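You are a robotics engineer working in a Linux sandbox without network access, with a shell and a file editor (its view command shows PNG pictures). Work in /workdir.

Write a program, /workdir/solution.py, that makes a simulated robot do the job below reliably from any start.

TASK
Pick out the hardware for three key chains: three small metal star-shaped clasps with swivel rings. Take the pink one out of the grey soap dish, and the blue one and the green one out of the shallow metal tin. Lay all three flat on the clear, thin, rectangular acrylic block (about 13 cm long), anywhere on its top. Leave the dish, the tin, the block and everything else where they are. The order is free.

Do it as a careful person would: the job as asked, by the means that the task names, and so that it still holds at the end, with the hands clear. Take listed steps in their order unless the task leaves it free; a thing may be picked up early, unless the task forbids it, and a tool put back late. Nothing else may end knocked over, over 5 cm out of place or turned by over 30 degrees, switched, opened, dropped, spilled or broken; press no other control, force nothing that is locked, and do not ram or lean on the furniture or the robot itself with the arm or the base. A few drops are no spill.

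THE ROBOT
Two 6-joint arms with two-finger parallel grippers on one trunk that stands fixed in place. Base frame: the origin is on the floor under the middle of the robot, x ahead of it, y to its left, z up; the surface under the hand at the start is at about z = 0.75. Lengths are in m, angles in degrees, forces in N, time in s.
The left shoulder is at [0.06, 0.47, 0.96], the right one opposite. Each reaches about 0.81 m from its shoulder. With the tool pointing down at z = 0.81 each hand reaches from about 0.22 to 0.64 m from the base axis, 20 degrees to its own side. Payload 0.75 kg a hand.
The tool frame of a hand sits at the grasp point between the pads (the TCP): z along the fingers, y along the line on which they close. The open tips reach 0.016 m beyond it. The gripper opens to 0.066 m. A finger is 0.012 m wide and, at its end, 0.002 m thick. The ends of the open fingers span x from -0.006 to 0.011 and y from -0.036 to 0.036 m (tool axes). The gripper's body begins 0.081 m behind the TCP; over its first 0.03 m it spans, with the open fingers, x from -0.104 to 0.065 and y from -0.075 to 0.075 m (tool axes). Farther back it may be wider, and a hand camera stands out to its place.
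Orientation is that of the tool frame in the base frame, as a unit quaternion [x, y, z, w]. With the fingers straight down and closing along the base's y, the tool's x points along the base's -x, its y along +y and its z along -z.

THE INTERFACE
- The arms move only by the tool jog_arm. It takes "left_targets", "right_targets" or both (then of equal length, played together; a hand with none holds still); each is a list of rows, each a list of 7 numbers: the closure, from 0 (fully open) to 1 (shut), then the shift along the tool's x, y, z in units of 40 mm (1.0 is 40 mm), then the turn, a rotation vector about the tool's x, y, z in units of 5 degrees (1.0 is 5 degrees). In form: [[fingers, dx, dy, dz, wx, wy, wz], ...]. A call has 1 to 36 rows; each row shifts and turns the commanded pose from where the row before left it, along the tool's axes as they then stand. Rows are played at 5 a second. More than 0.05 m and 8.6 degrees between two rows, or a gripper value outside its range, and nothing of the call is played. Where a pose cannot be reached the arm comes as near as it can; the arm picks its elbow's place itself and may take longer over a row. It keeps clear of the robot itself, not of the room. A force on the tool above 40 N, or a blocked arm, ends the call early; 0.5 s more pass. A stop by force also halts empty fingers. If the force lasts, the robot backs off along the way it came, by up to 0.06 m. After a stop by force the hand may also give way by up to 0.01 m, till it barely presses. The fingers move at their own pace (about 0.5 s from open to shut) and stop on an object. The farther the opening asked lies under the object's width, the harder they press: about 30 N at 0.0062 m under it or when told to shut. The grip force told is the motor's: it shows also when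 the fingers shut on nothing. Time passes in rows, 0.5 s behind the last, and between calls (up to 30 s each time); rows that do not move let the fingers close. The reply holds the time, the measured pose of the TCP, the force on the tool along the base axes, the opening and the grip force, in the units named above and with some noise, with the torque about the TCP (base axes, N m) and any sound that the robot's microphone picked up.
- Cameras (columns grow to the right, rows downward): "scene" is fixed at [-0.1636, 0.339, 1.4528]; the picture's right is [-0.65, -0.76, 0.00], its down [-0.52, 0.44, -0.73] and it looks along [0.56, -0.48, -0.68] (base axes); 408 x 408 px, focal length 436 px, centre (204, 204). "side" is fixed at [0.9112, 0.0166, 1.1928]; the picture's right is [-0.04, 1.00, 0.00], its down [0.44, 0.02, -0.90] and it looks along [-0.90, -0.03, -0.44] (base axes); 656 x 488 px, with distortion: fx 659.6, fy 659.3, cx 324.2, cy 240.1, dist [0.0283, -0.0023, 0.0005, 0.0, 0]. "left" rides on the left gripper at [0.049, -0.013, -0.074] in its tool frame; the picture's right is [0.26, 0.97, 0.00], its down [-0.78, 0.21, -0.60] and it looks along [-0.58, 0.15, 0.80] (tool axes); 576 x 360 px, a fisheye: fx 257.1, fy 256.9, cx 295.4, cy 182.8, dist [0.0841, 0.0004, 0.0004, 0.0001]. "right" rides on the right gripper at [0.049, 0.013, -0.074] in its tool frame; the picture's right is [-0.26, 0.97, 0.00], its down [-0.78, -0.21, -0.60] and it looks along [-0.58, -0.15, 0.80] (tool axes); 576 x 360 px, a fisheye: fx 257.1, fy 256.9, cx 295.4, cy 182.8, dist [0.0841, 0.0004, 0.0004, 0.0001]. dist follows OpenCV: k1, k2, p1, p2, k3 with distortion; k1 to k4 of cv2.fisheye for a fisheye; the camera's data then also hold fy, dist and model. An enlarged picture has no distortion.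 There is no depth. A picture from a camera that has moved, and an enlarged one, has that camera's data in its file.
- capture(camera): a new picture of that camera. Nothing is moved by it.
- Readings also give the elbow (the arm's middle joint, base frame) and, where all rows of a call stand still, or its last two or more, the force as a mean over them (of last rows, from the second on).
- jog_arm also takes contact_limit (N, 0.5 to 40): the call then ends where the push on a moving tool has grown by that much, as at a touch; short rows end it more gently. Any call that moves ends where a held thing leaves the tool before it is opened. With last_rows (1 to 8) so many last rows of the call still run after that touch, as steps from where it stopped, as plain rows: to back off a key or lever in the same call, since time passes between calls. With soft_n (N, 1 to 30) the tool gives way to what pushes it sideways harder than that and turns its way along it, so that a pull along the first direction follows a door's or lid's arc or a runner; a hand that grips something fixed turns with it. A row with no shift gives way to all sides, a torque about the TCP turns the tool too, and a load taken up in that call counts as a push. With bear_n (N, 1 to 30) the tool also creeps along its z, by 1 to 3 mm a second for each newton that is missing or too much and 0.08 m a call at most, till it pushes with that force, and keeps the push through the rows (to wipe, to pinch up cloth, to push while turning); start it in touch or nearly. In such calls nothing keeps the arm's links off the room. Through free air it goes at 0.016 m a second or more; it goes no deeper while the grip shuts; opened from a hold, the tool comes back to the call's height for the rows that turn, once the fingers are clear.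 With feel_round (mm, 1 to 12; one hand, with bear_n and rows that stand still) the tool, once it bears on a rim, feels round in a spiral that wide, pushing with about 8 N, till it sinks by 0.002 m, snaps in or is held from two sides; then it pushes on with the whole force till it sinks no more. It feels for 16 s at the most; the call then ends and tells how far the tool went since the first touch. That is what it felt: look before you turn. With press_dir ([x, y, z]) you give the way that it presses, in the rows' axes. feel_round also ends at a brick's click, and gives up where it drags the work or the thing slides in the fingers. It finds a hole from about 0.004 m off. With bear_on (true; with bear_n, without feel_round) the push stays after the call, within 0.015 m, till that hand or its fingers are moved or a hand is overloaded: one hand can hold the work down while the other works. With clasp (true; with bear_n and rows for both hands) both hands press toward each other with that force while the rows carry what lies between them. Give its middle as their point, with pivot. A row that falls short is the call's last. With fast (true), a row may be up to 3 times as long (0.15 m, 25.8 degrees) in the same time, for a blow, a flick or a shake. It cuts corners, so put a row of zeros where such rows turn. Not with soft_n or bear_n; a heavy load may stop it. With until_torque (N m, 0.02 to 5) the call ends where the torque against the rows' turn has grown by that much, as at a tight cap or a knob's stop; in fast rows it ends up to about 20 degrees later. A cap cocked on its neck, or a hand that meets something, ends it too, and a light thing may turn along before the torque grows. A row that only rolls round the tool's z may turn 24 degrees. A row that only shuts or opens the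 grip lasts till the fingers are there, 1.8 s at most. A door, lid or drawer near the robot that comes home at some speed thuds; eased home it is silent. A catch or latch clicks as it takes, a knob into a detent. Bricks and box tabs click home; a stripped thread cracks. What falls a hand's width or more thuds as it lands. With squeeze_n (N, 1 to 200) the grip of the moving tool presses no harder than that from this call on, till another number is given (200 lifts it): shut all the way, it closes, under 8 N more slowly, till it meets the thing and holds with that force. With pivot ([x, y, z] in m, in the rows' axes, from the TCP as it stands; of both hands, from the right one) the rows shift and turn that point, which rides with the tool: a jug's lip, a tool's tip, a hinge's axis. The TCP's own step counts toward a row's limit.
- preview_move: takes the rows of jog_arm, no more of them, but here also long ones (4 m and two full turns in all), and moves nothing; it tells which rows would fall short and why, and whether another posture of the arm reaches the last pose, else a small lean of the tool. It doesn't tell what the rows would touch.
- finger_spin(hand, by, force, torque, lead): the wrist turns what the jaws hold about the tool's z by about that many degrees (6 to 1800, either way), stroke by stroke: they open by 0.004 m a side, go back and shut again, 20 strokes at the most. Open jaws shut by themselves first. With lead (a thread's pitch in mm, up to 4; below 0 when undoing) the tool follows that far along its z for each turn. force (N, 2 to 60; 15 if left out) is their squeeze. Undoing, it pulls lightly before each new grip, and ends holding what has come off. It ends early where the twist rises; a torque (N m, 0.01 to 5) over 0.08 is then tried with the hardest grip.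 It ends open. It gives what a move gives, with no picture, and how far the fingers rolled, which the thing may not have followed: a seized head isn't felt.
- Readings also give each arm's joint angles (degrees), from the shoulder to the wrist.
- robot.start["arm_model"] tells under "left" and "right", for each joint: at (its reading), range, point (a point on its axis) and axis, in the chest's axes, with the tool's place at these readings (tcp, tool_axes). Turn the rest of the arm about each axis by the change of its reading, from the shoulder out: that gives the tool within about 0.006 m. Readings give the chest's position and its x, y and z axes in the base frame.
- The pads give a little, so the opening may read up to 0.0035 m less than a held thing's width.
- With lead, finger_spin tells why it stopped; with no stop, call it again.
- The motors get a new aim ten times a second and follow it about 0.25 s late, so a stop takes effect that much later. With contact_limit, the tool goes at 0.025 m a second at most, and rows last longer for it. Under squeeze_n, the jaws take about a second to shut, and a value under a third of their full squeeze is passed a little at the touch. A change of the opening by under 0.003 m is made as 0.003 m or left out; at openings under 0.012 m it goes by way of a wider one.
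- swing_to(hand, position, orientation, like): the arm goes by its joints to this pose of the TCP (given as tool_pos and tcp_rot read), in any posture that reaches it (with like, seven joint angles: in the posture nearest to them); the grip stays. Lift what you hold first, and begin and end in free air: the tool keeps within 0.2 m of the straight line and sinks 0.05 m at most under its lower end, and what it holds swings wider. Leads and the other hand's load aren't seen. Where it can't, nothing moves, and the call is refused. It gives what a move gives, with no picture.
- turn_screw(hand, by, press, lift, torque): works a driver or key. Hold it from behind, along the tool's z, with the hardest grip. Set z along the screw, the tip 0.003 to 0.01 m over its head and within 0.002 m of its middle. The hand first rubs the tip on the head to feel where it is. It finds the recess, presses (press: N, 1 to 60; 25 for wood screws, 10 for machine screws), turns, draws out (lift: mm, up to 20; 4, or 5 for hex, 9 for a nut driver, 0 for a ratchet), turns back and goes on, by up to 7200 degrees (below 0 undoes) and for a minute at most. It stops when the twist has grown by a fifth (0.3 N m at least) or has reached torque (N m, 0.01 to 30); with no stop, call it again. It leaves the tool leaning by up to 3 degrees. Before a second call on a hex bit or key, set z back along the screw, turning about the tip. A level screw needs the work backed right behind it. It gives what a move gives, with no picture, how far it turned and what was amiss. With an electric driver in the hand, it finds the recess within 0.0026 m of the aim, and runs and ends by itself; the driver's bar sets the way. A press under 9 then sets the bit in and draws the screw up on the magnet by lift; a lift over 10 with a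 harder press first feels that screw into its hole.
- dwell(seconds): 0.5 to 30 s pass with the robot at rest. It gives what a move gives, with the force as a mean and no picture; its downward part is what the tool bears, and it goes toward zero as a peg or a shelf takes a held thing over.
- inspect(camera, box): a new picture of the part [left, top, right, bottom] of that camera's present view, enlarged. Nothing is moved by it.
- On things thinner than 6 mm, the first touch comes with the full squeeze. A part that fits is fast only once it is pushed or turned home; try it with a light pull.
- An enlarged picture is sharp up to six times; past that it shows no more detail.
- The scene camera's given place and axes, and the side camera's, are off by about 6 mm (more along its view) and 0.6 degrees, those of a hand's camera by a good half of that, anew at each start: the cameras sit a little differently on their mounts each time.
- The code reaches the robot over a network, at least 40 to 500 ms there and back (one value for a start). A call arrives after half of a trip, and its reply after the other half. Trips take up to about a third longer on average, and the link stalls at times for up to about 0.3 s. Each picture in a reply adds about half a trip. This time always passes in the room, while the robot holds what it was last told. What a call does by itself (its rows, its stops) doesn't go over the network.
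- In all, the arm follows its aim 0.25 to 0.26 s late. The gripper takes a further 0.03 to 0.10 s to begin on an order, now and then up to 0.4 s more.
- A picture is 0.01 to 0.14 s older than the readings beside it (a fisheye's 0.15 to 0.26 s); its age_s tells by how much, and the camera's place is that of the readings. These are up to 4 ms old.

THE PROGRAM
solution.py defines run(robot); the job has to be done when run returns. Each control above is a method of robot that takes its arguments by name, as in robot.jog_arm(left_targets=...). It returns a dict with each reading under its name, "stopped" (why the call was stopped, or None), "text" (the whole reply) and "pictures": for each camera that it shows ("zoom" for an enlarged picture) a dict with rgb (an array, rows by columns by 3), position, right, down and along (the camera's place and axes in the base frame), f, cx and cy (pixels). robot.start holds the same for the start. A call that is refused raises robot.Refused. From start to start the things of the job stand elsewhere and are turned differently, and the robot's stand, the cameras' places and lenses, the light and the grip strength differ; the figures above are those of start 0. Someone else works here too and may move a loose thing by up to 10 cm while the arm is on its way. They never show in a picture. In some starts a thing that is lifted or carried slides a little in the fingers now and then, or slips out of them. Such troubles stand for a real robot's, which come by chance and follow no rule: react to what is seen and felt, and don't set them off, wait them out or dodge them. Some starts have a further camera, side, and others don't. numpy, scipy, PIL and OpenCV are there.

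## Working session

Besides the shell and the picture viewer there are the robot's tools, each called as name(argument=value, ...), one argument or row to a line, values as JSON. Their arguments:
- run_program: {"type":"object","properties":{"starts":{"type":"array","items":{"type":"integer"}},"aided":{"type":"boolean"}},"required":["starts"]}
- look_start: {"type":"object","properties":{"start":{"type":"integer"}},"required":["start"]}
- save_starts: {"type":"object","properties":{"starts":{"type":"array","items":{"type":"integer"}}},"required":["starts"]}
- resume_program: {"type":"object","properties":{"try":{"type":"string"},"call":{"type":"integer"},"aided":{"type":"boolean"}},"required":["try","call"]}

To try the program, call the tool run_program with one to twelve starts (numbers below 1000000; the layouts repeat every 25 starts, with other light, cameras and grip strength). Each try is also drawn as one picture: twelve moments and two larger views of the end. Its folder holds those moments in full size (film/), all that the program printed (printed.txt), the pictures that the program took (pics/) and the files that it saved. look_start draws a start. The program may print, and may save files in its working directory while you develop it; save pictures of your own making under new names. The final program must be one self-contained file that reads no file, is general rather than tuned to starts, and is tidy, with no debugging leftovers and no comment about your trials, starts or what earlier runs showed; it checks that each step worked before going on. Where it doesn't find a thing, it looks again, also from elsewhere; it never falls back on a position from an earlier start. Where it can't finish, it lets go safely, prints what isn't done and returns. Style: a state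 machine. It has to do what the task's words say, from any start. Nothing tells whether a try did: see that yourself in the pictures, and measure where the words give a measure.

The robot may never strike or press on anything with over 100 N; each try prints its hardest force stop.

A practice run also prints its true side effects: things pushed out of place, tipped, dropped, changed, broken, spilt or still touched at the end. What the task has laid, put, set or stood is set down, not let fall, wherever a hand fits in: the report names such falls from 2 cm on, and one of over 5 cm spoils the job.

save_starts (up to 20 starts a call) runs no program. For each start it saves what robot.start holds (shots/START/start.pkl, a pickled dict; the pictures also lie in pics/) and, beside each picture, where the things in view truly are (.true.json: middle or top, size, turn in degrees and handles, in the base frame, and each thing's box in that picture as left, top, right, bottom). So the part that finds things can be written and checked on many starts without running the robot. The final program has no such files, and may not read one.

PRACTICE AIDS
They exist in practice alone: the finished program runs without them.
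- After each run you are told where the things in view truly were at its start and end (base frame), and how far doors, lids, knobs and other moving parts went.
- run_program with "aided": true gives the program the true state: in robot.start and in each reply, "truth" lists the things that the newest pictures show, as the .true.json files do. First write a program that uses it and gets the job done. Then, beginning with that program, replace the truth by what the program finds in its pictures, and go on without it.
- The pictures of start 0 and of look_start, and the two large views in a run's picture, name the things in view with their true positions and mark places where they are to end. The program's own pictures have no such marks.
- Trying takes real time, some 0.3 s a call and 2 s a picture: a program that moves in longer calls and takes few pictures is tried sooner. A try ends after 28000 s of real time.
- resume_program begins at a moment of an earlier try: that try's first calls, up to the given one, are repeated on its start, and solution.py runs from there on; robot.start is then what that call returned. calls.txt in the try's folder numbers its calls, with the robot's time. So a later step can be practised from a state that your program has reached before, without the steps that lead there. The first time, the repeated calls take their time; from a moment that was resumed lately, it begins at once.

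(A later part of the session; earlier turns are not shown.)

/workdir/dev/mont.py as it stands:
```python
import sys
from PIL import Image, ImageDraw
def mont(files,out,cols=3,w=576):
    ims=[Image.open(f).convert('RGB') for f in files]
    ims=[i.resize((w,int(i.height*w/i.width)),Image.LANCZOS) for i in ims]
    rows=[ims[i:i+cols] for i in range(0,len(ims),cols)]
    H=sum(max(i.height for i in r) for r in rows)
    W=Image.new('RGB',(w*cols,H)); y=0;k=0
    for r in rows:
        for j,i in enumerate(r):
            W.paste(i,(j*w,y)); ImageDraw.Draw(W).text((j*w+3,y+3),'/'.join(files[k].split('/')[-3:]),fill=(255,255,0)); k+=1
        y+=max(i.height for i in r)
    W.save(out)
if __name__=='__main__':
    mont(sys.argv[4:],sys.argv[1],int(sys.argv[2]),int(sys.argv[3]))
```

View /workdir/dev/a.png

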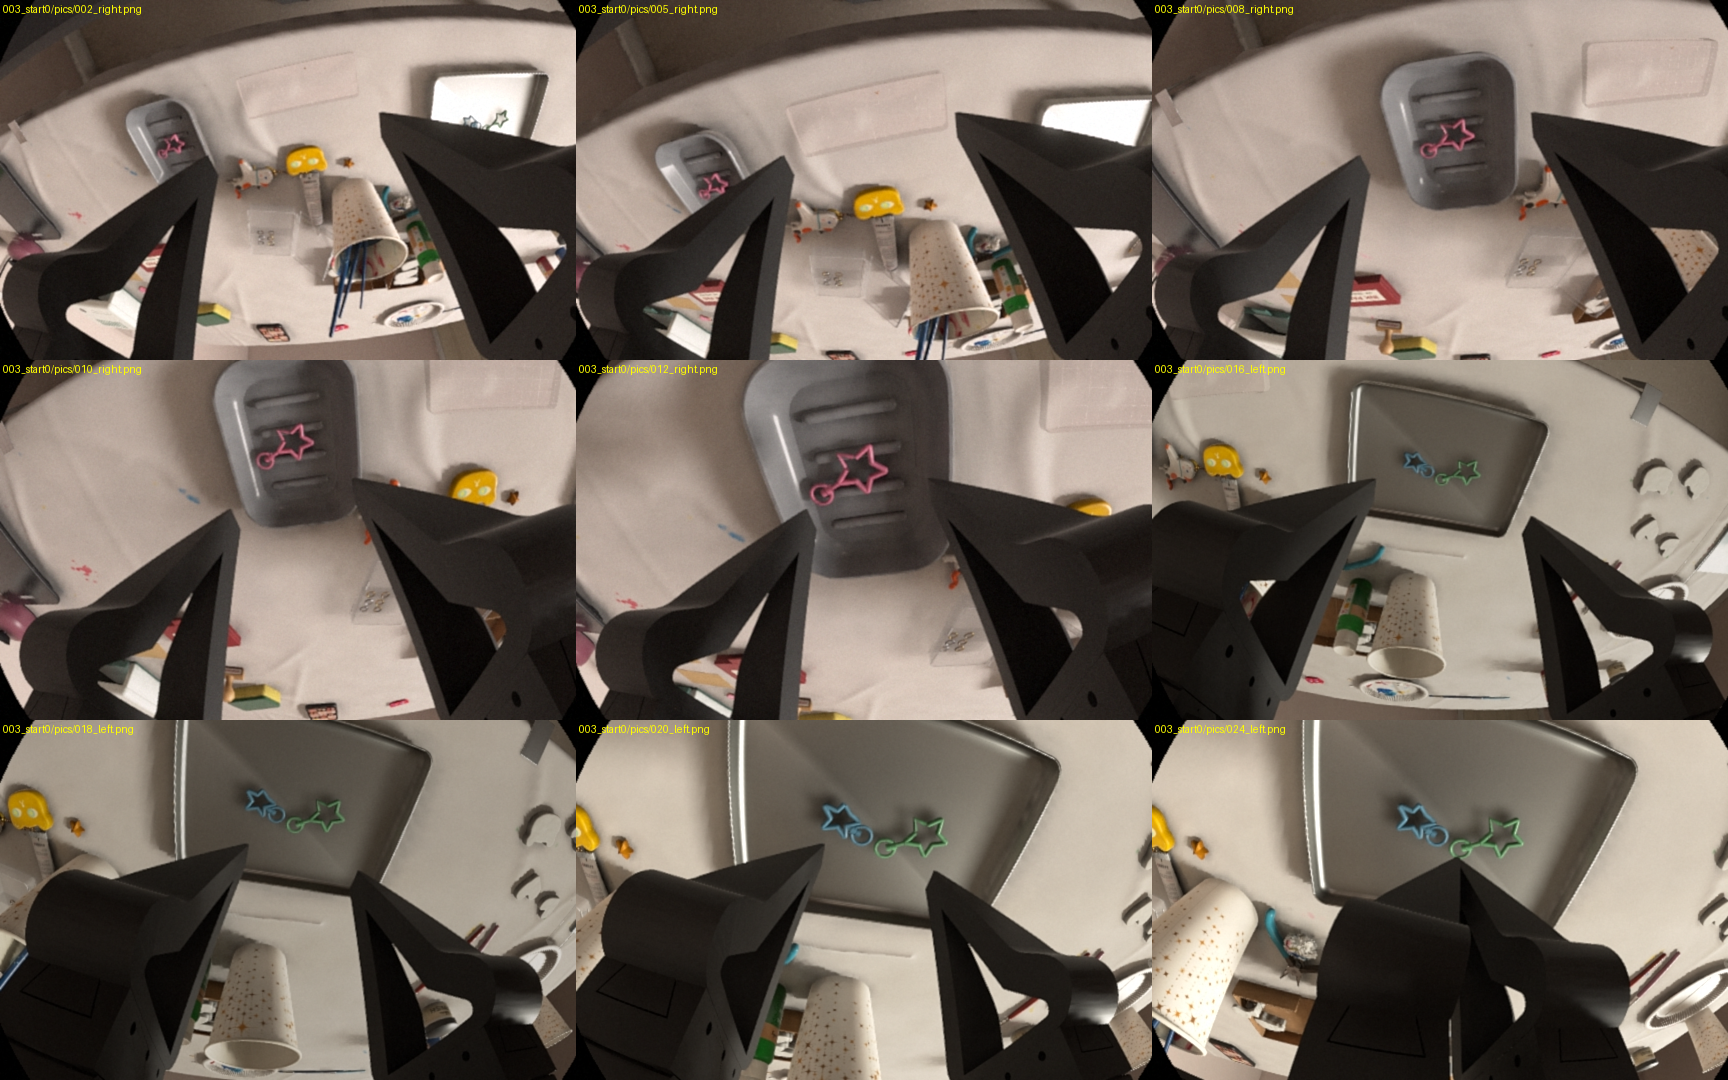

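View /workdir/dev/b.png

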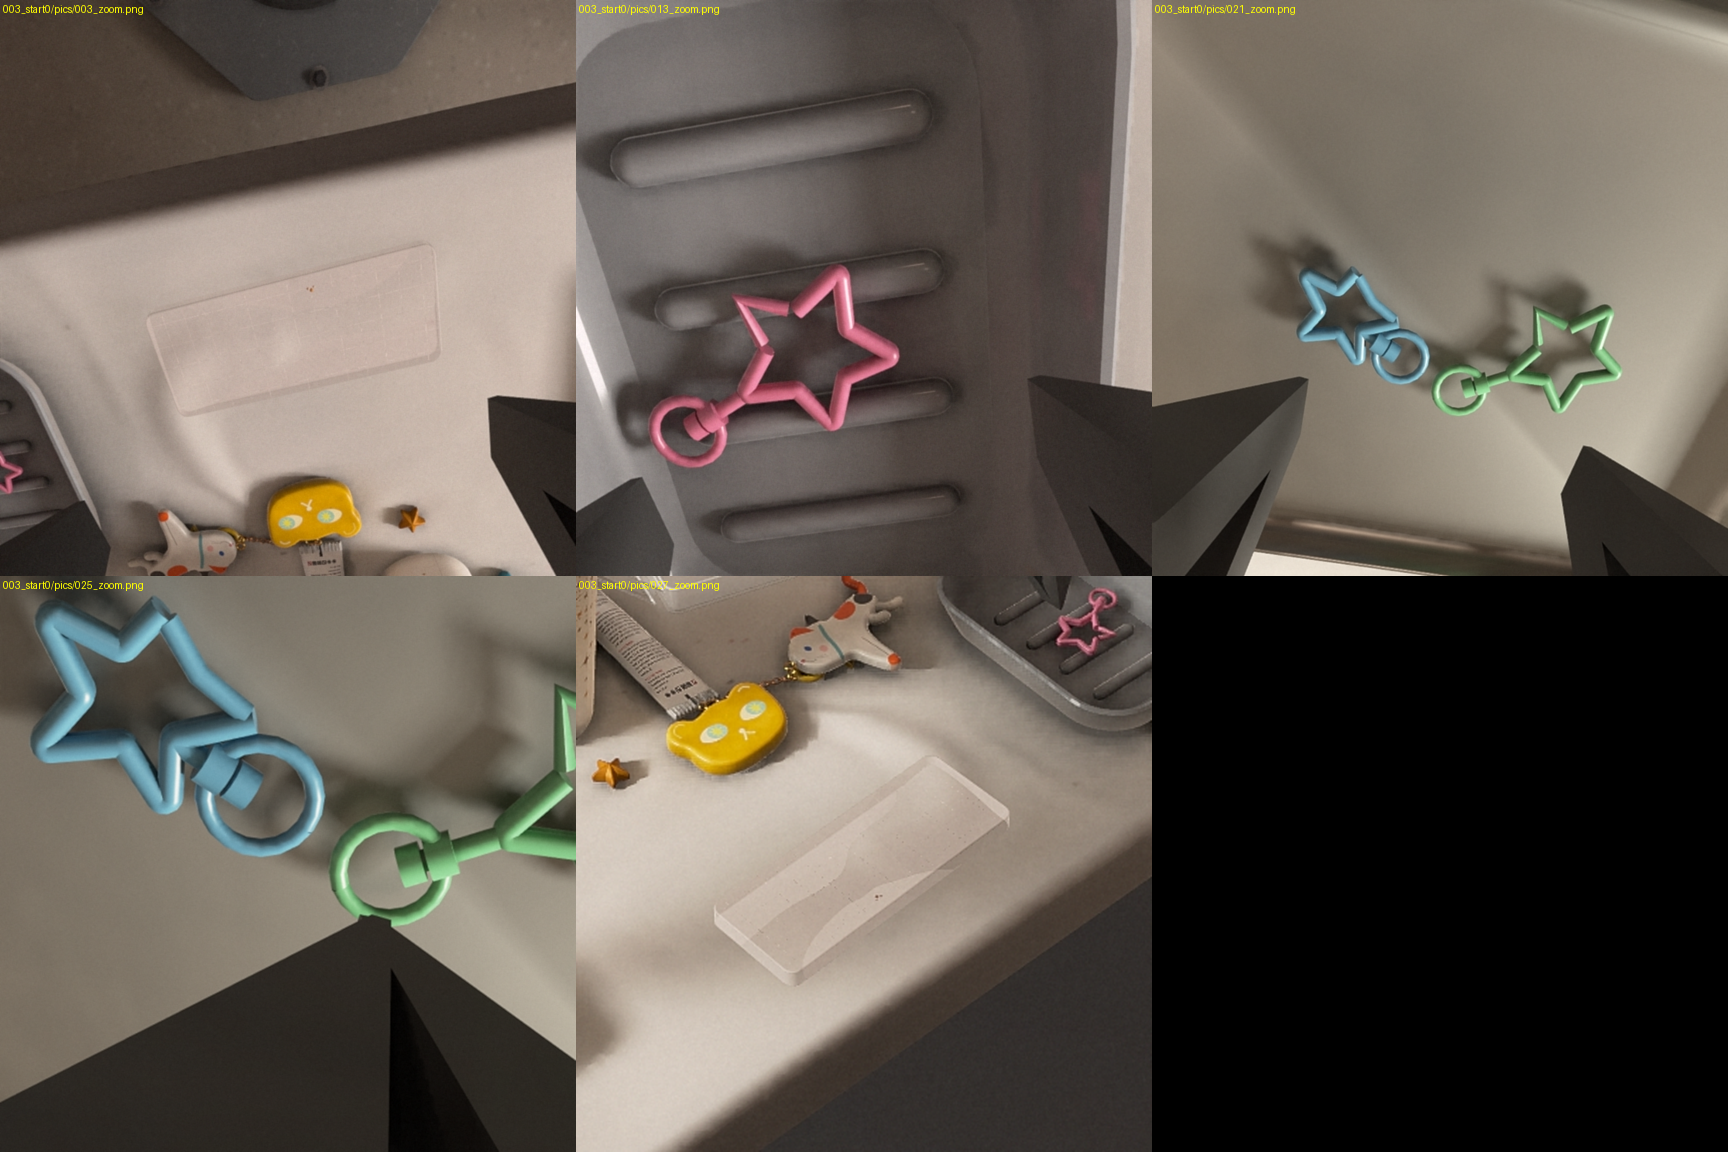

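```bash
cd /workdir; cat > dev/cam.py <<'E'
import numpy as np, cv2, pickle, json
from scipy.spatial.transform import Rotation as Rot
def axes(p): 
    M=np.array([p['right'],p['down'],p['along']],float); u,s,v=np.linalg.svd(M); return u@v
def proj_cam(p,X):
    X=np.atleast_2d(X); f=p['f']; fy=p.get('fy',f); m=p.get('model')
    if m=='fisheye':
        r=np.hypot(X[:,0],X[:,1])+1e-12; th=np.arctan2(r,X[:,2]); k=p['dist']
        d=th*(1+k[0]*th**2+k[1]*th**4+k[2]*th**6+k[3]*th**8)
        x=X[:,0]/r*d;y=X[:,1]/r*d
    else:
        x=X[:,0]/X[:,2];y=X[:,1]/X[:,2]
        if m=='radial':
            k=p['dist'];r2=x*x+y*y;g=1+k[0]*r2+k[1]*r2*r2+k[4]*r2**3
            x,y=x*g+2*k[2]*x*y+k[3]*(r2+2*x*x), y*g+k[2]*(r2+2*y*y)+2*k[3]*x*y
    return np.c_[p['cx']+f*x,p['cy']+fy*y]
def proj(p,X): return proj_cam(p,(np.atleast_2d(X)-np.array(p['position']))@axes(p).T)
def rays_cam(p,uv):
    uv=np.atleast_2d(uv).astype(float); f=p['f']; fy=p.get('fy',f); m=p.get('model')
    x=(uv[:,0]-p['cx'])/f;y=(uv[:,1]-p['cy'])/fy
    if m=='fisheye':
        d=np.hypot(x,y)+1e-12;th=d.copy();k=p['dist']
        for _ in range(12): th=d/(1+k[0]*th**2+k[1]*th**4+k[2]*th**6+k[3]*th**8)
        return np.c_[x/d*np.sin(th),y/d*np.sin(th),np.cos(th)]
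    if m=='radial':
        q=cv2.undistortPoints(np.c_[x,y].reshape(-1,1,2),np.eye(3),np.array(p['dist'],float)).reshape(-1,2);x,y=q.T
    v=np.c_[x,y,np.ones_like(x)];return v/np.linalg.norm(v,axis=1)[:,None]
def onplane(p,uv,z):
    d=rays_cam(p,uv)@axes(p);o=np.array(p['position']);return o+d*((z-o[2])/d[:,2])[:,None]
def ortho(p,x0,x1,y0,y1,z,res):
    xs=np.arange(x1,x0,-res);ys=np.arange(y1,y0,-res)
    X,Y=np.meshgrid(xs,ys,indexing='ij')
    uv=proj(p,np.c_[X.ravel(),Y.ravel(),np.full(X.size,z)]).astype(np.float32)
    return cv2.remap(p['rgb'],uv[:,0].reshape(X.shape),uv[:,1].reshape(X.shape),cv2.INTER_CUBIC)
E
cat > dev/t1.py <<'E'
import sys; sys.path.insert(0,'dev')
from cam import *
L=pickle.load(open('runs/003_start0/log.pkl','rb'))
last=None
for tag,r in L:
    if 'left_tool_pos' in r: last=r
    for c,p in (r.get('pictures') or {}).items():
        print(tag,c,{k:np.round(v,4).tolist() if k!='model' else v for k,v in p.items() if k in('f','cx','cy','position')})
        for t in r.get('truth',[]):
            if 'box' in t and t['name'] in('star key clasp','bear key charm','clay star bead'):
                b=t['box'];c_=[(b[0]+b[2])/2,(b[1]+b[3])/2]
                print('    ',t['name'],b,np.round(proj(p,t['centre']),1),np.round((onplane(p,c_,t['centre'][2])-t['centre'])*1000,1))
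print(L[1][1]['truth'])
E
python3 dev/t1.py | cut -c1-1500
python3 - <<'E'
import sys; sys.path.insert(0,'/workdir/dev')
from cam import *
for s in range(12):
    d=pickle.load(open(f'/workdir/shots/{s}/start.pkl','rb'))
    out=f'{s} '
    for h in ('left','right'):
        p=d['pictures'][h];R=Rot.from_quat(d[h+'_tcp_rot']).as_matrix()
        out+=f"{h} {np.round(R.T@(p['position']-d[h+'_tool_pos']),4)} al {np.round(R.T@p['along'],2)} f {p['f']} {p['rgb'].shape[:2]} {p.get('model')} "
    print(out)
    for h in ('left','right','scene'):
        p=d['pictures'][h]
        T=json.load(open(f'/workdir/shots/{s}/pics/000_{h}.true.json'))['things']
        print('      ',h,[np.round((onplane(p,[(t['box'][0]+t['box'][2])/2,(t['box'][1]+t['box'][3])/2],t['centre'][2])-t['centre'])[0,:2]*1000).tolist() for t in T if 'box' in t and t['name']=='star key clasp'])
E
```

```text
cap right {'position': [0.2202, -0.0482, 1.0279], 'f': 257.1, 'cx': 295.4, 'cy': 182.8}
insp zoom {'position': [0.2202, -0.0481, 1.0279], 'f': 584.3, 'cx': 289.1, 'cy': 564.6}
cap right {'position': [0.2214, -0.0456, 0.9506], 'f': 257.1, 'cx': 295.4, 'cy': 182.8}
cap right {'position': [0.2519, -0.2062, 0.9396], 'f': 257.1, 'cx': 295.4, 'cy': 182.8}
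cap right {'position': [0.2881, -0.2073, 0.9472], 'f': 257.1, 'cx': 295.4, 'cy': 182.8}
cap right {'position': [0.2913, -0.2048, 0.8899], 'f': 257.1, 'cx': 295.4, 'cy': 182.8}
insp zoom {'position': [0.2912, -0.2048, 0.8899], 'f': 803.5, 'cx': 270.4, 'cy': 584.7}
cap left {'position': [0.283, 0.1565, 0.9815], 'f': 257.1, 'cx': 295.4, 'cy': 182.8}
cap left {'position': [0.3192, 0.1575, 0.9373], 'f': 257.1, 'cx': 295.4, 'cy': 182.8}
cap left {'position': [0.3236, 0.1541, 0.8905], 'f': 257.1, 'cx': 295.4, 'cy': 182.8}
insp zoom {'position': [0.3235, 0.1542, 0.8904], 'f': 636.5, 'cx': 273.4, 'cy': 527.0}
cap left {'position': [0.3233, 0.1545, 0.8898], 'f': 257.1, 'cx': 295.4, 'cy': 182.8}
insp zoom {'position': [0.3233, 0.1545, 0.8897], 'f': 1401.9, 'cx': 319.5, 'cy': 591.4}
cap scene {'position': [-0.1636, 0.339, 1.4528], 'f': 435.7, 'cx': 204.0, 'cy': 204.0}
insp zoom {'position': [-0.1636, 0.339, 1.4528], 'f': 1615.9, 'cx': 200.3, 'cy': 51.9}
[{'name': 'star key clasp', 'centre': [0.338, -0.219, 0.761], 'size': [0.028, 0.028, 0.003], 'yaw': -95.0, 'tilt': 1, 'foot_top_z': [0.759, 0.763]}, {'name': 'acrylic block', 'top': [0.301, -0.06, 0.759], 'size': [0.116, 0.045], 'yaw': -87.0}, {'name': 'star key clasp', 'centre': [0.371, 0.146, 0.756], 'size': [0.024, 0.022, 0.003], 'yaw': -90.0, 'tilt': 0, 'foot_top_z': [0.754, 0.757]}, {'name': 'star key clasp', 'centre': [0.37, 0.196, 0.756], 'size': [0.028, 0.028, 0.003], 'yaw': -90.0, 'tilt': 0, 'foot_top_z': [0.754, 0.757]}, {'name': 'acrylic block', 'centre': [0.301, -0.06, 0.754], 'size': [0.124, 0.049, 0.009], 'yaw': -87.0, 'tilt': 0, 'foot_top_z': [0.75, 0.759]}, {'name': 'bear key charm', 'centre': [0.396, -0.067, 0.754], 'size': [0.051, 0.038, 0.008], 'yaw': -90.0, 'tilt': 0, 'foot_top_z': [0.75, 0.758]}, {'name': 'thick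 paintbrush', 'centre': [0.481, -0.033, 0.845], 'size': [0.189, 0.007, 0.007], 'yaw': 124.0, 'tilt': 69, 'foot_top_z': [0.755, 0.934]}, {'name': 'clay star bead', 'centre': [0.412, -0.013, 0.754], 'size': [0.016, 0.017, 0.007], 'yaw': -90.0, 'tilt': 0, 'foot_top_z': [0.75, 0.757]}, {'name': 'yellow swivel ring', 'centre': [0.405, -0.117, 0.752], 'moves': 'turns', 'axis': [0.0, 0.0, 1.0], 'pivot': [0.408, -0.109, 0.752], 'now': -0.0, 'shut_open': [-100.0, 100.0]}, {'name': 'green clasp gate', 'centre': [0.363, 0.187, 0.756], 'moves': 'turns', 'axis': [0.0, 0.0, -1.0], 'pivot': [0.369, 0.188, 0.756], 'now': -0.0, 'shut_open': [0.0, 28.0]}, {'name': '
0 left [ 0.0483 -0.0131 -0.0746] al [-0.58  0.15  0.8 ] f 257.1 (360, 576) fisheye right [ 0.0481  0.0131 -0.0743] al [-0.58 -0.15  0.8 ] f 257.1 (360, 576) fisheye 
       left [[8.0, -24.0], [-7.0, -7.0], [-5.0, -13.0]]
       right [[-18.0, -3.0], [11.0, 2.0], [16.0, -3.0]]
       scene [[12.0, -12.0], [9.0, -5.0], [12.0, -7.0]]
1 left [ 0.0482 -0.0123 -0.0743] al [-0.58  0.16  0.8 ] f 257.1 (360, 576) fisheye right [ 0.0489  0.0127 -0.0745] al [-0.58 -0.15  0.8 ] f 257.1 (360, 576) fisheye 
       left [[-10.0, 1.0], [-2.0, -5.0]]
       right [[-7.0, -8.0], [-0.0, -11.0], [2.0, -19.0]]
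       scene [[7.0, -12.0], [3.0, -8.0], [7.0, -10.0]]
2 left [ 0.0495 -0.0128 -0.074 ] al [-0.58  0.15  0.8 ] f 257.1 (360, 576) fisheye right [ 0.0487  0.0123 -0.0743] al [-0.58 -0.15  0.8 ] f 257.1 (360, 576) fisheye 
       left [[-3.0, 19.0], [-13.0, 8.0], [-11.0, 2.0]]
       right [[17.0, -24.0], [-24.0, -24.0], [-27.0, -34.0]]
       scene [[-7.0, -10.0], [-5.0, 1.0], [-3.0, -3.0]]
3 left [ 0.049  -0.0126 -0.0744] al [-0.58  0.15  0.8 ] f 257.1 (360, 576) fisheye right [ 0.0485  0.0127 -0.0745] al [-0.58 -0.15  0.8 ] f 257.1 (360, 576) fisheye 
       left [[-0.0, -10.0], [4.0, -15.0]]
       right [[31.0, -16.0], [-3.0, -17.0], [-4.0, -27.0]]
       scene [[-1.0, 1.0], [3.0, 7.0], [5.0, 2.0]]
4 left [ 0.0487 -0.0135 -0.0736] al [-0.58  0.15  0.8 ] f 257.1 (360, 576) fisheye right [ 0.0486  0.0132 -0.0746] al [-0.58 -0.15  0.8 ] f 257.1 (360, 576) fisheye 
       left [[-19.0, -45.0], [-12.0, -16.0], [-7.0, -23.0]]
       right [[11.0, -9.0], [-17.0, -6.0], [-18.0, -14.0]]
       scene [[10.0, 2.0], [12.0, 1.0], [13.0, -3.0]]
5 left [ 0.0482 -0.0122 -0.0745] al [-0.58  0.15  0.8 ] f 257.1 (360, 576) fisheye right [ 0.0492  0.0129 -0.0749] al [-0.58 -0.15  0.8 ] f 257.1 (360, 576) fisheye 
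       left [[47.0, 38.0], [4.0, 11.0], [1.0, 4.0]]
       right [[1.0, -16.0], [-12.0, -19.0], [-13.0, -27.0]]
       scene [[-5.0, 0.0], [-8.0, 2.0], [-6.0, -4.0]]
6 left [ 0.0481 -0.0126 -0.0744] al [-0.58  0.15  0.8 ] f 257.1 (360, 576) fisheye right [ 0.0481  0.0127 -0.0734] al [-0.58 -0.15  0.8 ] f 257.1 (360, 576) fisheye 
       left [[-9.0, -18.0], [-7.0, -23.0]]
       right [[-6.0, 1.0], [1.0, -2.0], [4.0, -9.0]]
       scene [[11.0, 7.0], [9.0, 10.0], [9.0, 5.0]]
7 left [ 0.0488 -0.0119 -0.0745] al [-0.58  0.16  0.8 ] f 257.1 (360, 576) fisheye right [ 0.0489  0.0125 -0.0746] al [-0.58 -0.15  0.8 ] f 257.1 (360, 576) fisheye 
       left [[-2.0, -12.0], [5.0, -6.0], [9.0, -12.0]]
       right [[5.0, -25.0], [7.0, -23.0], [9.0, -32.0]]
       scene [[7.0, -4.0], [8.0, -5.0], [14.0, -9.0]]
8 left [ 0.0485 -0.0138 -0.0746] al [-0.57  0.15  0.8 ] f 257.1 (360, 576) fisheye right [ 0.0479  0.0133 -0.0746] al [-0.58 -0.15  0.8 ] f 257.1 (360, 576) fisheye 
       left [[-17.0, 29.0], [1.0, 8.0], [6.0, 2.0]]
       right [[-6.0, -8.0], [-24.0, -4.0], [-25.0, -12.0]]
       scene [[-7.0, 16.0], [-9.0, 10.0], [-4.0, 6.0]]
9 left [ 0.0487 -0.0133 -0.0745] al [-0.58  0.15  0.8 ] f 257.1 (360, 576) fisheye right [ 0.048   0.0131 -0.0744] al [-0.58 -0.15  0.8 ] f 257.1 (360, 576) fisheye 
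       left [[21.0, -6.0], [3.0, -2.0], [2.0, -7.0]]
       right [[14.0, -9.0], [-3.0, -8.0], [-3.0, -17.0]]
       scene [[1.0, -13.0], [2.0, -11.0], [6.0, -14.0]]
10 left [ 0.0487 -0.0124 -0.0743] al [-0.58  0.15  0.8 ] f 257.1 (360, 576) fisheye right [ 0.049   0.0129 -0.0746] al [-0.58 -0.15  0.8 ] f 257.1 (360, 576) fisheye 
       left [[-7.0, 35.0], [2.0, 14.0], [8.0, 9.0]]
       right [[-13.0, 25.0], [-17.0, 36.0], [-15.0, 34.0]]
       scene [[12.0, 6.0], [13.0, 9.0], [15.0, 6.0]]
11 left [ 0.0482 -0.0136 -0.0744] al [-0.58  0.15  0.8 ] f 257.1 (360, 576) fisheye right [ 0.0481  0.0134 -0.0743] al [-0.58 -0.15  0.8 ] f 257.1 (360, 576) fisheye 
       left [[-29.0, 18.0], [-2.0, 4.0], [6.0, -0.0]]
       right [[21.0, -3.0], [7.0, -3.0], [7.0, -11.0]]
       scene [[7.0, 0.0], [5.0, 4.0], [11.0, 2.0]]
```

```bash
cd /workdir; cat > dev/explib.py <<'E'
import numpy as np, pickle, time
from scipy.spatial.transform import Rotation as Rot
LOG=[]
DOWN=Rot.from_quat([0,1,0,0])
def ori(yaw=0,lean=0,roll=0):
    return Rot.from_euler('z',yaw,degrees=True)*DOWN*Rot.from_euler('y',lean,degrees=True)*Rot.from_euler('x',roll,degrees=True)
class X:
    def __init__(s,robot):
        s.r=robot;st=robot.start;s.last=st
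        s.cmd={h:[np.array(st[h+'_tool_pos']),Rot.from_quat(st[h+'_tcp_rot'])] for h in ('left','right')}
        LOG.append(('start',st))
    def pos(s,h): return np.array(s.last[h+'_tool_pos'])
    def rot(s,h): return Rot.from_quat(s.last[h+'_tcp_rot'])
    def move(s,h,p,R,g,step=0.03,hold=1,quiet=False,**kw):
        p0,R0=s.cmd[h]; p=np.array(p,float)
        rv=(R0.inv()*R).as_rotvec()
        n=int(max(1,np.ceil(np.linalg.norm(p-p0)/step),np.ceil(np.degrees(np.linalg.norm(rv))/8)))
        rows=[];Rc=R0
        for i in range(n):
            rows.append([g,*(Rc.inv().apply((p-p0)/n)/0.04),*(np.degrees(rv)/n/5)])
            Rc=Rc*Rot.from_rotvec(rv/n)
        rows+= [[g,0,0,0,0,0,0]]*hold
        r=s.r.jog_arm(**{h+'_targets':[[float(v) for v in x] for x in rows]},**kw)
        s.cmd[h]=[p,R]; s.last=r
        e=s.pos(h)-p
        if not quiet: print('move',h,np.round(p,4),'err mm',np.round(e*1000,1),'rot',np.round(np.degrees((s.rot(h)*R.inv()).as_rotvec()),2),r[h+'_wrist_force'],r[h+'_width'],r[h+'_grasp_force'],r['stopped'])
        LOG.append(('move_'+h,r)); return r
    def cap(s,c):
        r=s.r.capture(camera=c); LOG.append(('cap_'+c,r)); return r['pictures'][c]
    def insp(s,c,box):
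        r=s.r.inspect(camera=c,box=[int(round(v)) for v in box]); LOG.append(('zoom_'+c,r)); return r['pictures']['zoom']
    def zoom_at(s,c,pic,P,half):
        uv=proj(pic,P)[0]; h=half/np.linalg.norm(np.array(P)-pic['position'])*pic['f']
        H,W=pic['rgb'].shape[:2]
        return s.insp(c,[max(0,uv[0]-h),max(0,uv[1]-h),min(W,uv[0]+h),min(H,uv[1]+h)])
    def save(s): pickle.dump(LOG,open('log.pkl','wb'))
def truth(r,name): return [t for t in r['truth'] if t['name']==name]
E
cat > dev/exp2.py <<'E'
def run(robot):
    x=X(robot)
    for h,P,half in (('left',np.array([0.372,0.172,0.756]),0.05),('right',np.array([0.34,-0.225,0.761]),0.036)):
        sg=1 if h=='left' else -1
        for yaw,lean,dz,back in ((0,0,0.10,0.01),(0,0,0.05,0.01),(0,15,0.06,0.02),(0,-15,0.06,0.0),(-45*sg,0,0.06,0.01),(-90*sg,0,0.06,0.01),(-90*sg,20,0.06,0.02),(45*sg,0,0.08,0.01)):
            R=ori(yaw,lean)
            p=P+R.apply([-back,0,-dz])
            x.move(h,p,R,0,hold=2)
            pic=x.cap(h)
            x.zoom_at(h,pic,P,half)
        x.move(h,[0.29,0.05*sg,0.88],ori(0),0,hold=2)
        for g in (0,0.5,1):
            x.move(h,[0.29,0.05*sg,0.88],ori(0),g,hold=4)
            x.cap(h)
            x.insp(h,[190,60,400,200] if g==0 else [235,90,355,180])
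        x.move(h,[0.33,0.22*sg,0.93],ori(0),0,hold=2)
    x.save()
E
cat dev/cam.py dev/explib.py dev/exp2.py > solution.py
```

```text
(no output)
```

run_program(
  starts=[0,3],
  aided=true,
)

```text
start 0: the program ran to its end; ended at 66 s after 70 calls; force stops 0; side effects: none; picture: runs/004_start0/film.png
truly, at the start (base frame, m): star key clasp middle [0.338, -0.219, 0.761], turned -95.0 degrees; acrylic block top [0.301, -0.06, 0.759], turned -87.0 degrees; star key clasp middle [0.371, 0.146, 0.756], turned -90.0 degrees; star key clasp middle [0.37, 0.196, 0.756], turned -90.0 degrees; green clasp gate middle [0.363, 0.187, 0.756], turned to -0.0 degrees (shut 0.0, open 28.0); green swivel ring middle [0.383, 0.173, 0.756], turned to 0.0 degrees (shut 0.0, open 360.0); blue swivel ring middle [0.377, 0.158, 0.756], turned to -0.0 degrees (shut 0.0, open 360.0); small baking tin middle [0.37, 0.17, 0.757], turned -90.0 degrees; blue clasp gate middle [0.365, 0.151, 0.756], turned to -0.0 degrees (shut 0.0, open 28.0); bottle cap middle [0.562, 0.096, 0.841], turned -43.0 degrees; paper cup middle [0.552, 0.168, 0.806], turned -90.0 degrees; thick paintbrush middle [0.481, -0.033, 0.845], turned 124.0 degrees; soap dish middle [0.34, -0.22, 0.762], turned 0.0 degrees; pink swivel ring middle [0.348, -0.242, 0.761], turned to 2.8 degrees (shut 0.0, open 360.0); thin paintbrush middle [0.485, -0.007, 0.826], turned 154.0 degrees; medium paintbrush middle [0.487, -0.018, 0.832], turned 127.0 degrees
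truly, at the end (base frame, m): star key clasp middle [0.338, -0.219, 0.761], turned -95.0 degrees; acrylic block top [0.301, -0.06, 0.759], turned -87.0 degrees; star key clasp middle [0.371, 0.146, 0.756], turned -90.0 degrees; star key clasp middle [0.37, 0.196, 0.756], turned -90.0 degrees; pink clasp gate middle [0.33, -0.226, 0.762], turned to -0.0 degrees (shut 0.0, open 28.0); pink swivel ring middle [0.348, -0.242, 0.761], turned to 2.8 degrees (shut 0.0, open 360.0); soap dish middle [0.34, -0.22, 0.762], turned 0.0 degrees; green clasp gate middle [0.363, 0.187, 0.756], turned to -0.0 degrees (shut 0.0, open 28.0); green swivel ring middle [0.383, 0.173, 0.756], turned to 0.0 degrees (shut 0.0, open 360.0); small baking tin middle [0.37, 0.17, 0.757], turned -90.0 degrees; blue swivel ring middle [0.377, 0.158, 0.756], turned to -0.0 degrees (shut 0.0, open 360.0); blue clasp gate middle [0.365, 0.151, 0.756], turned to -0.0 degrees (shut 0.0, open 28.0); clay cat charm middle [0.41, -0.14, 0.757], turned -90.0 degrees; yellow swivel ring middle [0.405, -0.117, 0.752], turned to -0.0 degrees (shut -100.0, open 100.0); acrylic block middle [0.301, -0.06, 0.754], turned -87.0 degrees; bear key charm middle [0.396, -0.067, 0.754], turned -90.0 degrees
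truly, parts that move: green clasp gate turns from 0 (shut) to 28 (open) degrees: -0 at the start, -0 to -0 on the way, -0 at the end; green swivel ring turns from 0 (shut) to 360 (open) degrees: 0 at the start, 0 to 0 on the way, 0 at the end; blue swivel ring turns from 0 (shut) to 360 (open) degrees: -0 at the start, -0 to -0 on the way, -0 at the end; blue clasp gate turns from 0 (shut) to 28 (open) degrees: -0 at the start, -0 to -0 on the way, -0 at the end; pink swivel ring turns from 0 (shut) to 360 (open) degrees: 2.8 at the start, 2.8 to 2.8 on the way, 2.8 at the end; pliers handle turns from 0 (shut) to 34 (open) degrees: -0 at the start, -0 to -0 on the way, -0 at the end; pink clasp gate turns from 0 (shut) to 28 (open) degrees: -0 at the start, -0 to -0 on the way, -0 at the end; yellow swivel ring turns from -100 (shut) to 100 (open) degrees: -0 at the start, -0 to -0 on the way, -0 at the end
.0659 0.0 None
move left [0.3791 0.1649 0.816 ] err mm [-0.9  1.2  2.5] rot [-0.22 -0.53 -0.03] [-12.7, 10.6, 1.4] 0.0659 0.2 None
move left [0.372 0.162 0.816] err mm [2.3 0.4 1.8] rot [ 0.   -0.32  0.4 ] [6.4, -6.2, 3.1] 0.0659 0.2 None
move left [0.372  0.1327 0.8055] err mm [0.8 2.1 3.1] rot [-0.05 -0.12  0.23] [-12.2, 16.6, 1.7] 0.0659 0.1 None
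move left [0.3791 0.1791 0.836 ] err mm [-2.2  0.7 -8.7] rot [ 0.96  1.27 -0.44] [10.1, -10.7, -4.2] 0.0659 0.1 None
move left [0.29 0.05 0.88] err mm [1.9 2.9 2.6] rot [ 0.23 -0.34  0.46] [-8.7, 17.5, -2.5] 0.0659 0.1 None
move left [0.29 0.05 0.88] err mm [2.  2.5 2.8] rot [ 0.23 -0.34  0.46] [-7.9, 15.0, -0.9] 0.0659 0.1 None
move left [0.29 0.05 0.88] err mm [1.8 1.9 2.8] rot [ 0.11 -0.34  0.34] [-3.1, 4.8, 1.7] 0.033 0.1 None
move left [0.29 0.05 0.88] err mm [1.8 1.6 2.6] rot [ 0.11 -0.34 -0.11] [-2.1, 2.7, 2.2] 0.0 23.2 None
move left [0.33 0.22 0.93] err mm [ 1.3 -1.5 -4.9] rot [ 0.46  0.46 -0.11] [11.6, -12.1, -1.7] 0.0659 0.1 None
move right [ 0.35  -0.225  0.861] err mm [1.2 2.9 5.7] rot [ 0.57 -0.57  0.23] [1.3, 2.0, 6.7] 0.0659 0.1 None
move right [ 0.35  -0.225  0.811] err mm [1.7 2.9 7.1] rot [ 0.46 -0.57  0.11] [2.1, 3.6, 5.8] 0.0659 0.0 None
move right [ 0.3748 -0.225   0.8138] err mm [-1.1  1.   3.9] rot [ 0.45 -0.41 -0.06] [-13.6, -8.6, 1.8] 0.0659 0.0 None
move right [ 0.3245 -0.225   0.819 ] err mm [-0.1 -1.  -5.2] rot [-0.7   0.64  0.02] [11.0, 10.9, -5.5] 0.0659 0.2 None
move right [ 0.3471 -0.2179  0.821 ] err mm [-1.   0.4  3.1] rot [ 0.6  -0.25  0.03] [-10.5, -9.9, 0.6] 0.0659 0.0 None
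move right [ 0.34  -0.215  0.821] err mm [2.1 1.5 2.9] rot [ 0.32 -0.32 -0.16] [4.5, 4.0, 1.3] 0.0659 0.0 None
move right [ 0.34   -0.1857  0.8105] err mm [-0.4 -0.3  3.9] rot [ 0.29 -0.33 -0.02] [-6.4, -9.3, 3.2] 0.0659 0.0 None
move right [ 0.3471 -0.2321  0.841 ] err mm [-1.5  0.4 -6. ] rot [-0.54  1.09  0.59] [10.8, 10.3, -5.2] 0.0659 0.0 None
move right [ 0.29 -0.05  0.88] err mm [ 0.2 -0.8  2.9] rot [ 0.11 -0.11 -0.23] [-8.3, -16.4, -1.8] 0.0659 0.0 None
move right [ 0.29 -0.05  0.88] err mm [ 0.3 -0.4  3. ] rot [ 0.23 -0.11 -0.23] [-7.0, -13.6, -0.9] 0.0659 0.0 None
move right [ 0.29 -0.05  0.88] err mm [ 0.4 -0.3  3. ] rot [ 0.23 -0.11 -0.23] [-2.1, -2.8, 2.8] 0.033 0.1 None
move right [ 0.29 -0.05  0.88] err mm [ 0.4 -0.3  2.8] rot [ 0.11 -0.23 -0.11] [-1.2, -3.7, 2.3] 0.0 23.3 None
move right [ 0.33 -0.22  0.93] err mm [ 1.6  2.1 -5.4] rot [-0.46  0.46  0.  ] [10.9, 12.1, -3.2] 0.0656 0.0 None

start 3: the program ran to its end; ended at 65 s after 70 calls; force stops 0; side effects: none; picture: runs/004_start3/film.png
truly, at the start (base frame, m): star key clasp middle [0.338, -0.219, 0.761], turned -95.0 degrees; acrylic block top [0.29, -0.023, 0.759], turned 56.0 degrees; star key clasp middle [0.371, 0.146, 0.756], turned -90.0 degrees; star key clasp middle [0.37, 0.196, 0.756], turned -90.0 degrees; green swivel ring middle [0.383, 0.173, 0.756], turned to 0.0 degrees (shut 0.0, open 360.0); blue swivel ring middle [0.377, 0.158, 0.756], turned to -0.0 degrees (shut 0.0, open 360.0); green clasp gate middle [0.363, 0.187, 0.756], turned to -0.0 degrees (shut 0.0, open 28.0); blue clasp gate middle [0.365, 0.151, 0.756], turned to -0.0 degrees (shut 0.0, open 28.0); small baking tin middle [0.37, 0.17, 0.757], turned -90.0 degrees; thick paintbrush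 middle [0.481, -0.033, 0.845], turned 124.0 degrees; bottle cap middle [0.562, 0.096, 0.841], turned -43.0 degrees; paper cup middle [0.552, 0.168, 0.806], turned -90.0 degrees; medium paintbrush middle [0.487, -0.018, 0.832], turned 127.0 degrees; thin paintbrush middle [0.485, -0.007, 0.826], turned 154.0 degrees; paper rinse cup middle [0.469, -0.009, 0.806], turned -90.0 degrees; bear key charm middle [0.396, -0.067, 0.754], turned -90.0 degrees
truly, at the end (base frame, m): star key clasp middle [0.338, -0.219, 0.761], turned -95.0 degrees; acrylic block top [0.29, -0.023, 0.759], turned 56.0 degrees; star key clasp middle [0.371, 0.146, 0.756], turned -90.0 degrees; star key clasp middle [0.37, 0.196, 0.756], turned -90.0 degrees; pink clasp gate middle [0.33, -0.226, 0.762], turned to -0.0 degrees (shut 0.0, open 28.0); pink swivel ring middle [0.348, -0.242, 0.761], turned to 2.8 degrees (shut 0.0, open 360.0); soap dish middle [0.34, -0.22, 0.762], turned 0.0 degrees; green clasp gate middle [0.363, 0.187, 0.756], turned to -0.0 degrees (shut 0.0, open 28.0); green swivel ring middle [0.383, 0.173, 0.756], turned to 0.0 degrees (shut 0.0, open 360.0); small baking tin middle [0.37, 0.17, 0.757], turned -90.0 degrees; blue clasp gate middle [0.365, 0.151, 0.756], turned to -0.0 degrees (shut 0.0, open 28.0); blue swivel ring middle [0.377, 0.158, 0.756], turned to -0.0 degrees (shut 0.0, open 360.0); clay cat charm middle [0.41, -0.14, 0.757], turned -90.0 degrees; yellow swivel ring middle [0.405, -0.117, 0.752], turned to -0.0 degrees (shut -100.0, open 100.0); bear key charm middle [0.396, -0.067, 0.754], turned -90.0 degrees; thick paintbrush middle [0.481, -0.033, 0.845], turned 124.0 degrees
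truly, parts that move: green swivel ring turns from 0 (shut) to 360 (open) degrees: 0 at the start, 0 to 0 on the way, 0 at the end; blue swivel ring turns from 0 (shut) to 360 (open) degrees: -0 at the start, -0 to -0 on the way, -0 at the end; green clasp gate turns from 0 (shut) to 28 (open) degrees: -0 at the start, -0 to -0 on the way, -0 at the end; blue clasp gate turns from 0 (shut) to 28 (open) degrees: -0 at the start, -0 to -0 on the way, -0 at the end; pliers handle turns from 0 (shut) to 34 (open) degrees: -0 at the start, -0 to -0 on the way, -0 at the end; pink swivel ring turns from 0 (shut) to 360 (open) degrees: 2.8 at the start, 2.8 to 2.8 on the way, 2.8 at the end; pink clasp gate turns from 0 (shut) to 28 (open) degrees: -0 at the start, -0 to -0 on the way, -0 at the end; yellow swivel ring turns from -100 (shut) to 100 (open) degrees: -0 at the start, -0 to -0 on the way, -0 at the end
6.2] 0.0659 0.1 None
move left [0.3791 0.1649 0.816 ] err mm [-0.9 -1.3  3.2] rot [-0.24 -0.27 -0.13] [-11.2, 9.4, 2.3] 0.0659 0.2 None
move left [0.372 0.162 0.816] err mm [0.7 0.1 0.4] rot [-0.08 -0.08  0.49] [7.0, -4.8, 0.8] 0.0659 0.1 None
move left [0.372  0.1327 0.8055] err mm [ 0.  -0.5  4.5] rot [-0.14 -0.38  0.26] [-11.0, 15.5, 2.1] 0.0659 0.1 None
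move left [0.3791 0.1791 0.836 ] err mm [-2.2  1.2 -7.5] rot [ 0.75  1.18 -0.33] [7.9, -6.9, -5.5] 0.0659 0.0 None
move left [0.29 0.05 0.88] err mm [2.8 2.4 3.2] rot [ 0.   -0.46  0.34] [-8.3, 15.7, -1.4] 0.0659 0.0 None
move left [0.29 0.05 0.88] err mm [2.8 2.1 3.3] rot [-0.11 -0.46  0.34] [-6.3, 13.6, -0.3] 0.0659 0.1 None
move left [0.29 0.05 0.88] err mm [3.2 1.8 3.4] rot [ 0.   -0.46  0.23] [-7.1, 14.3, -1.6] 0.033 0.1 None
move left [0.29 0.05 0.88] err mm [2.8 1.4 3.3] rot [ 0.   -0.57  0.11] [-3.3, 7.8, 2.2] 0.0 17.5 None
move left [0.33 0.22 0.93] err mm [-1.5 -1.3 -6.2] rot [ 0.57  0.46 -0.11] [10.5, -10.3, -3.4] 0.0659 0.0 None
move right [ 0.35  -0.225  0.861] err mm [-0.4 -1.1 -5.1] rot [-0.57  0.69  0.  ] [9.5, 10.0, -2.6] 0.0659 0.0 None
move right [ 0.35  -0.225  0.811] err mm [3.7 2.7 6.3] rot [ 0.8  -0.46  0.  ] [1.1, 1.2, 6.4] 0.0659 0.0 None
move right [ 0.3748 -0.225   0.8138] err mm [-0.   0.5  5.2] rot [ 0.6  -0.3   0.15] [-12.7, -7.5, 1.1] 0.0659 0.0 None
move right [ 0.3245 -0.225   0.819 ] err mm [ 0.7 -1.3 -3.3] rot [-0.65  0.75 -0.32] [9.9, 9.8, -5.7] 0.0659 0.0 None
move right [ 0.3471 -0.2179  0.821 ] err mm [-1.5  2.1  4.8] rot [ 0.58 -0.5   0.03] [-10.2, -7.8, 1.4] 0.0659 0.1 None
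move right [ 0.34  -0.215  0.821] err mm [1.  2.1 3.9] rot [ 0.57 -0.08 -0.16] [2.7, 1.3, 1.5] 0.0659 0.1 None
move right [ 0.34   -0.1857  0.8105] err mm [-0.4  1.6  4.1] rot [ 0.62 -0.19 -0.13] [-9.0, -12.5, 0.9] 0.0659 0.1 None
move right [ 0.3471 -0.2321  0.841 ] err mm [-3.4  1.7 -4.9] rot [-0.39  1.15  0.23] [8.0, 8.8, -5.1] 0.0659 0.0 None
move right [ 0.29 -0.05  0.88] err mm [0.7 0.3 3.8] rot [ 0.34 -0.23 -0.34] [-7.5, -15.5, -1.5] 0.0659 0.1 None
move right [ 0.29 -0.05  0.88] err mm [0.7 0.6 4. ] rot [ 0.34 -0.23 -0.23] [-7.7, -13.4, -0.6] 0.0659 0.1 None
move right [ 0.29 -0.05  0.88] err mm [1.  0.5 4.1] rot [ 0.23 -0.46 -0.11] [-6.4, -12.1, -0.6] 0.033 0.1 None
move right [ 0.29 -0.05  0.88] err mm [0.7 0.6 4.2] rot [ 0.23 -0.34 -0.11] [-2.4, -5.2, 2.4] 0.0 17.7 None
move right [ 0.33 -0.22  0.93] err mm [ 1.4  1.4 -5.8] rot [-0.34  0.46  0.11] [10.4, 11.8, -3.4] 0.0657 0.0 None
```

```bash
cd /workdir; python3 dev/mont.py dev/a.png 4 432 $(ls runs/004_start0/pics/*zoom.png | head -11) ; python3 dev/mont.py dev/b.png 4 432 $(ls runs/004_start3/pics/*zoom.png | tail -11)
```

```text
(no output)
```

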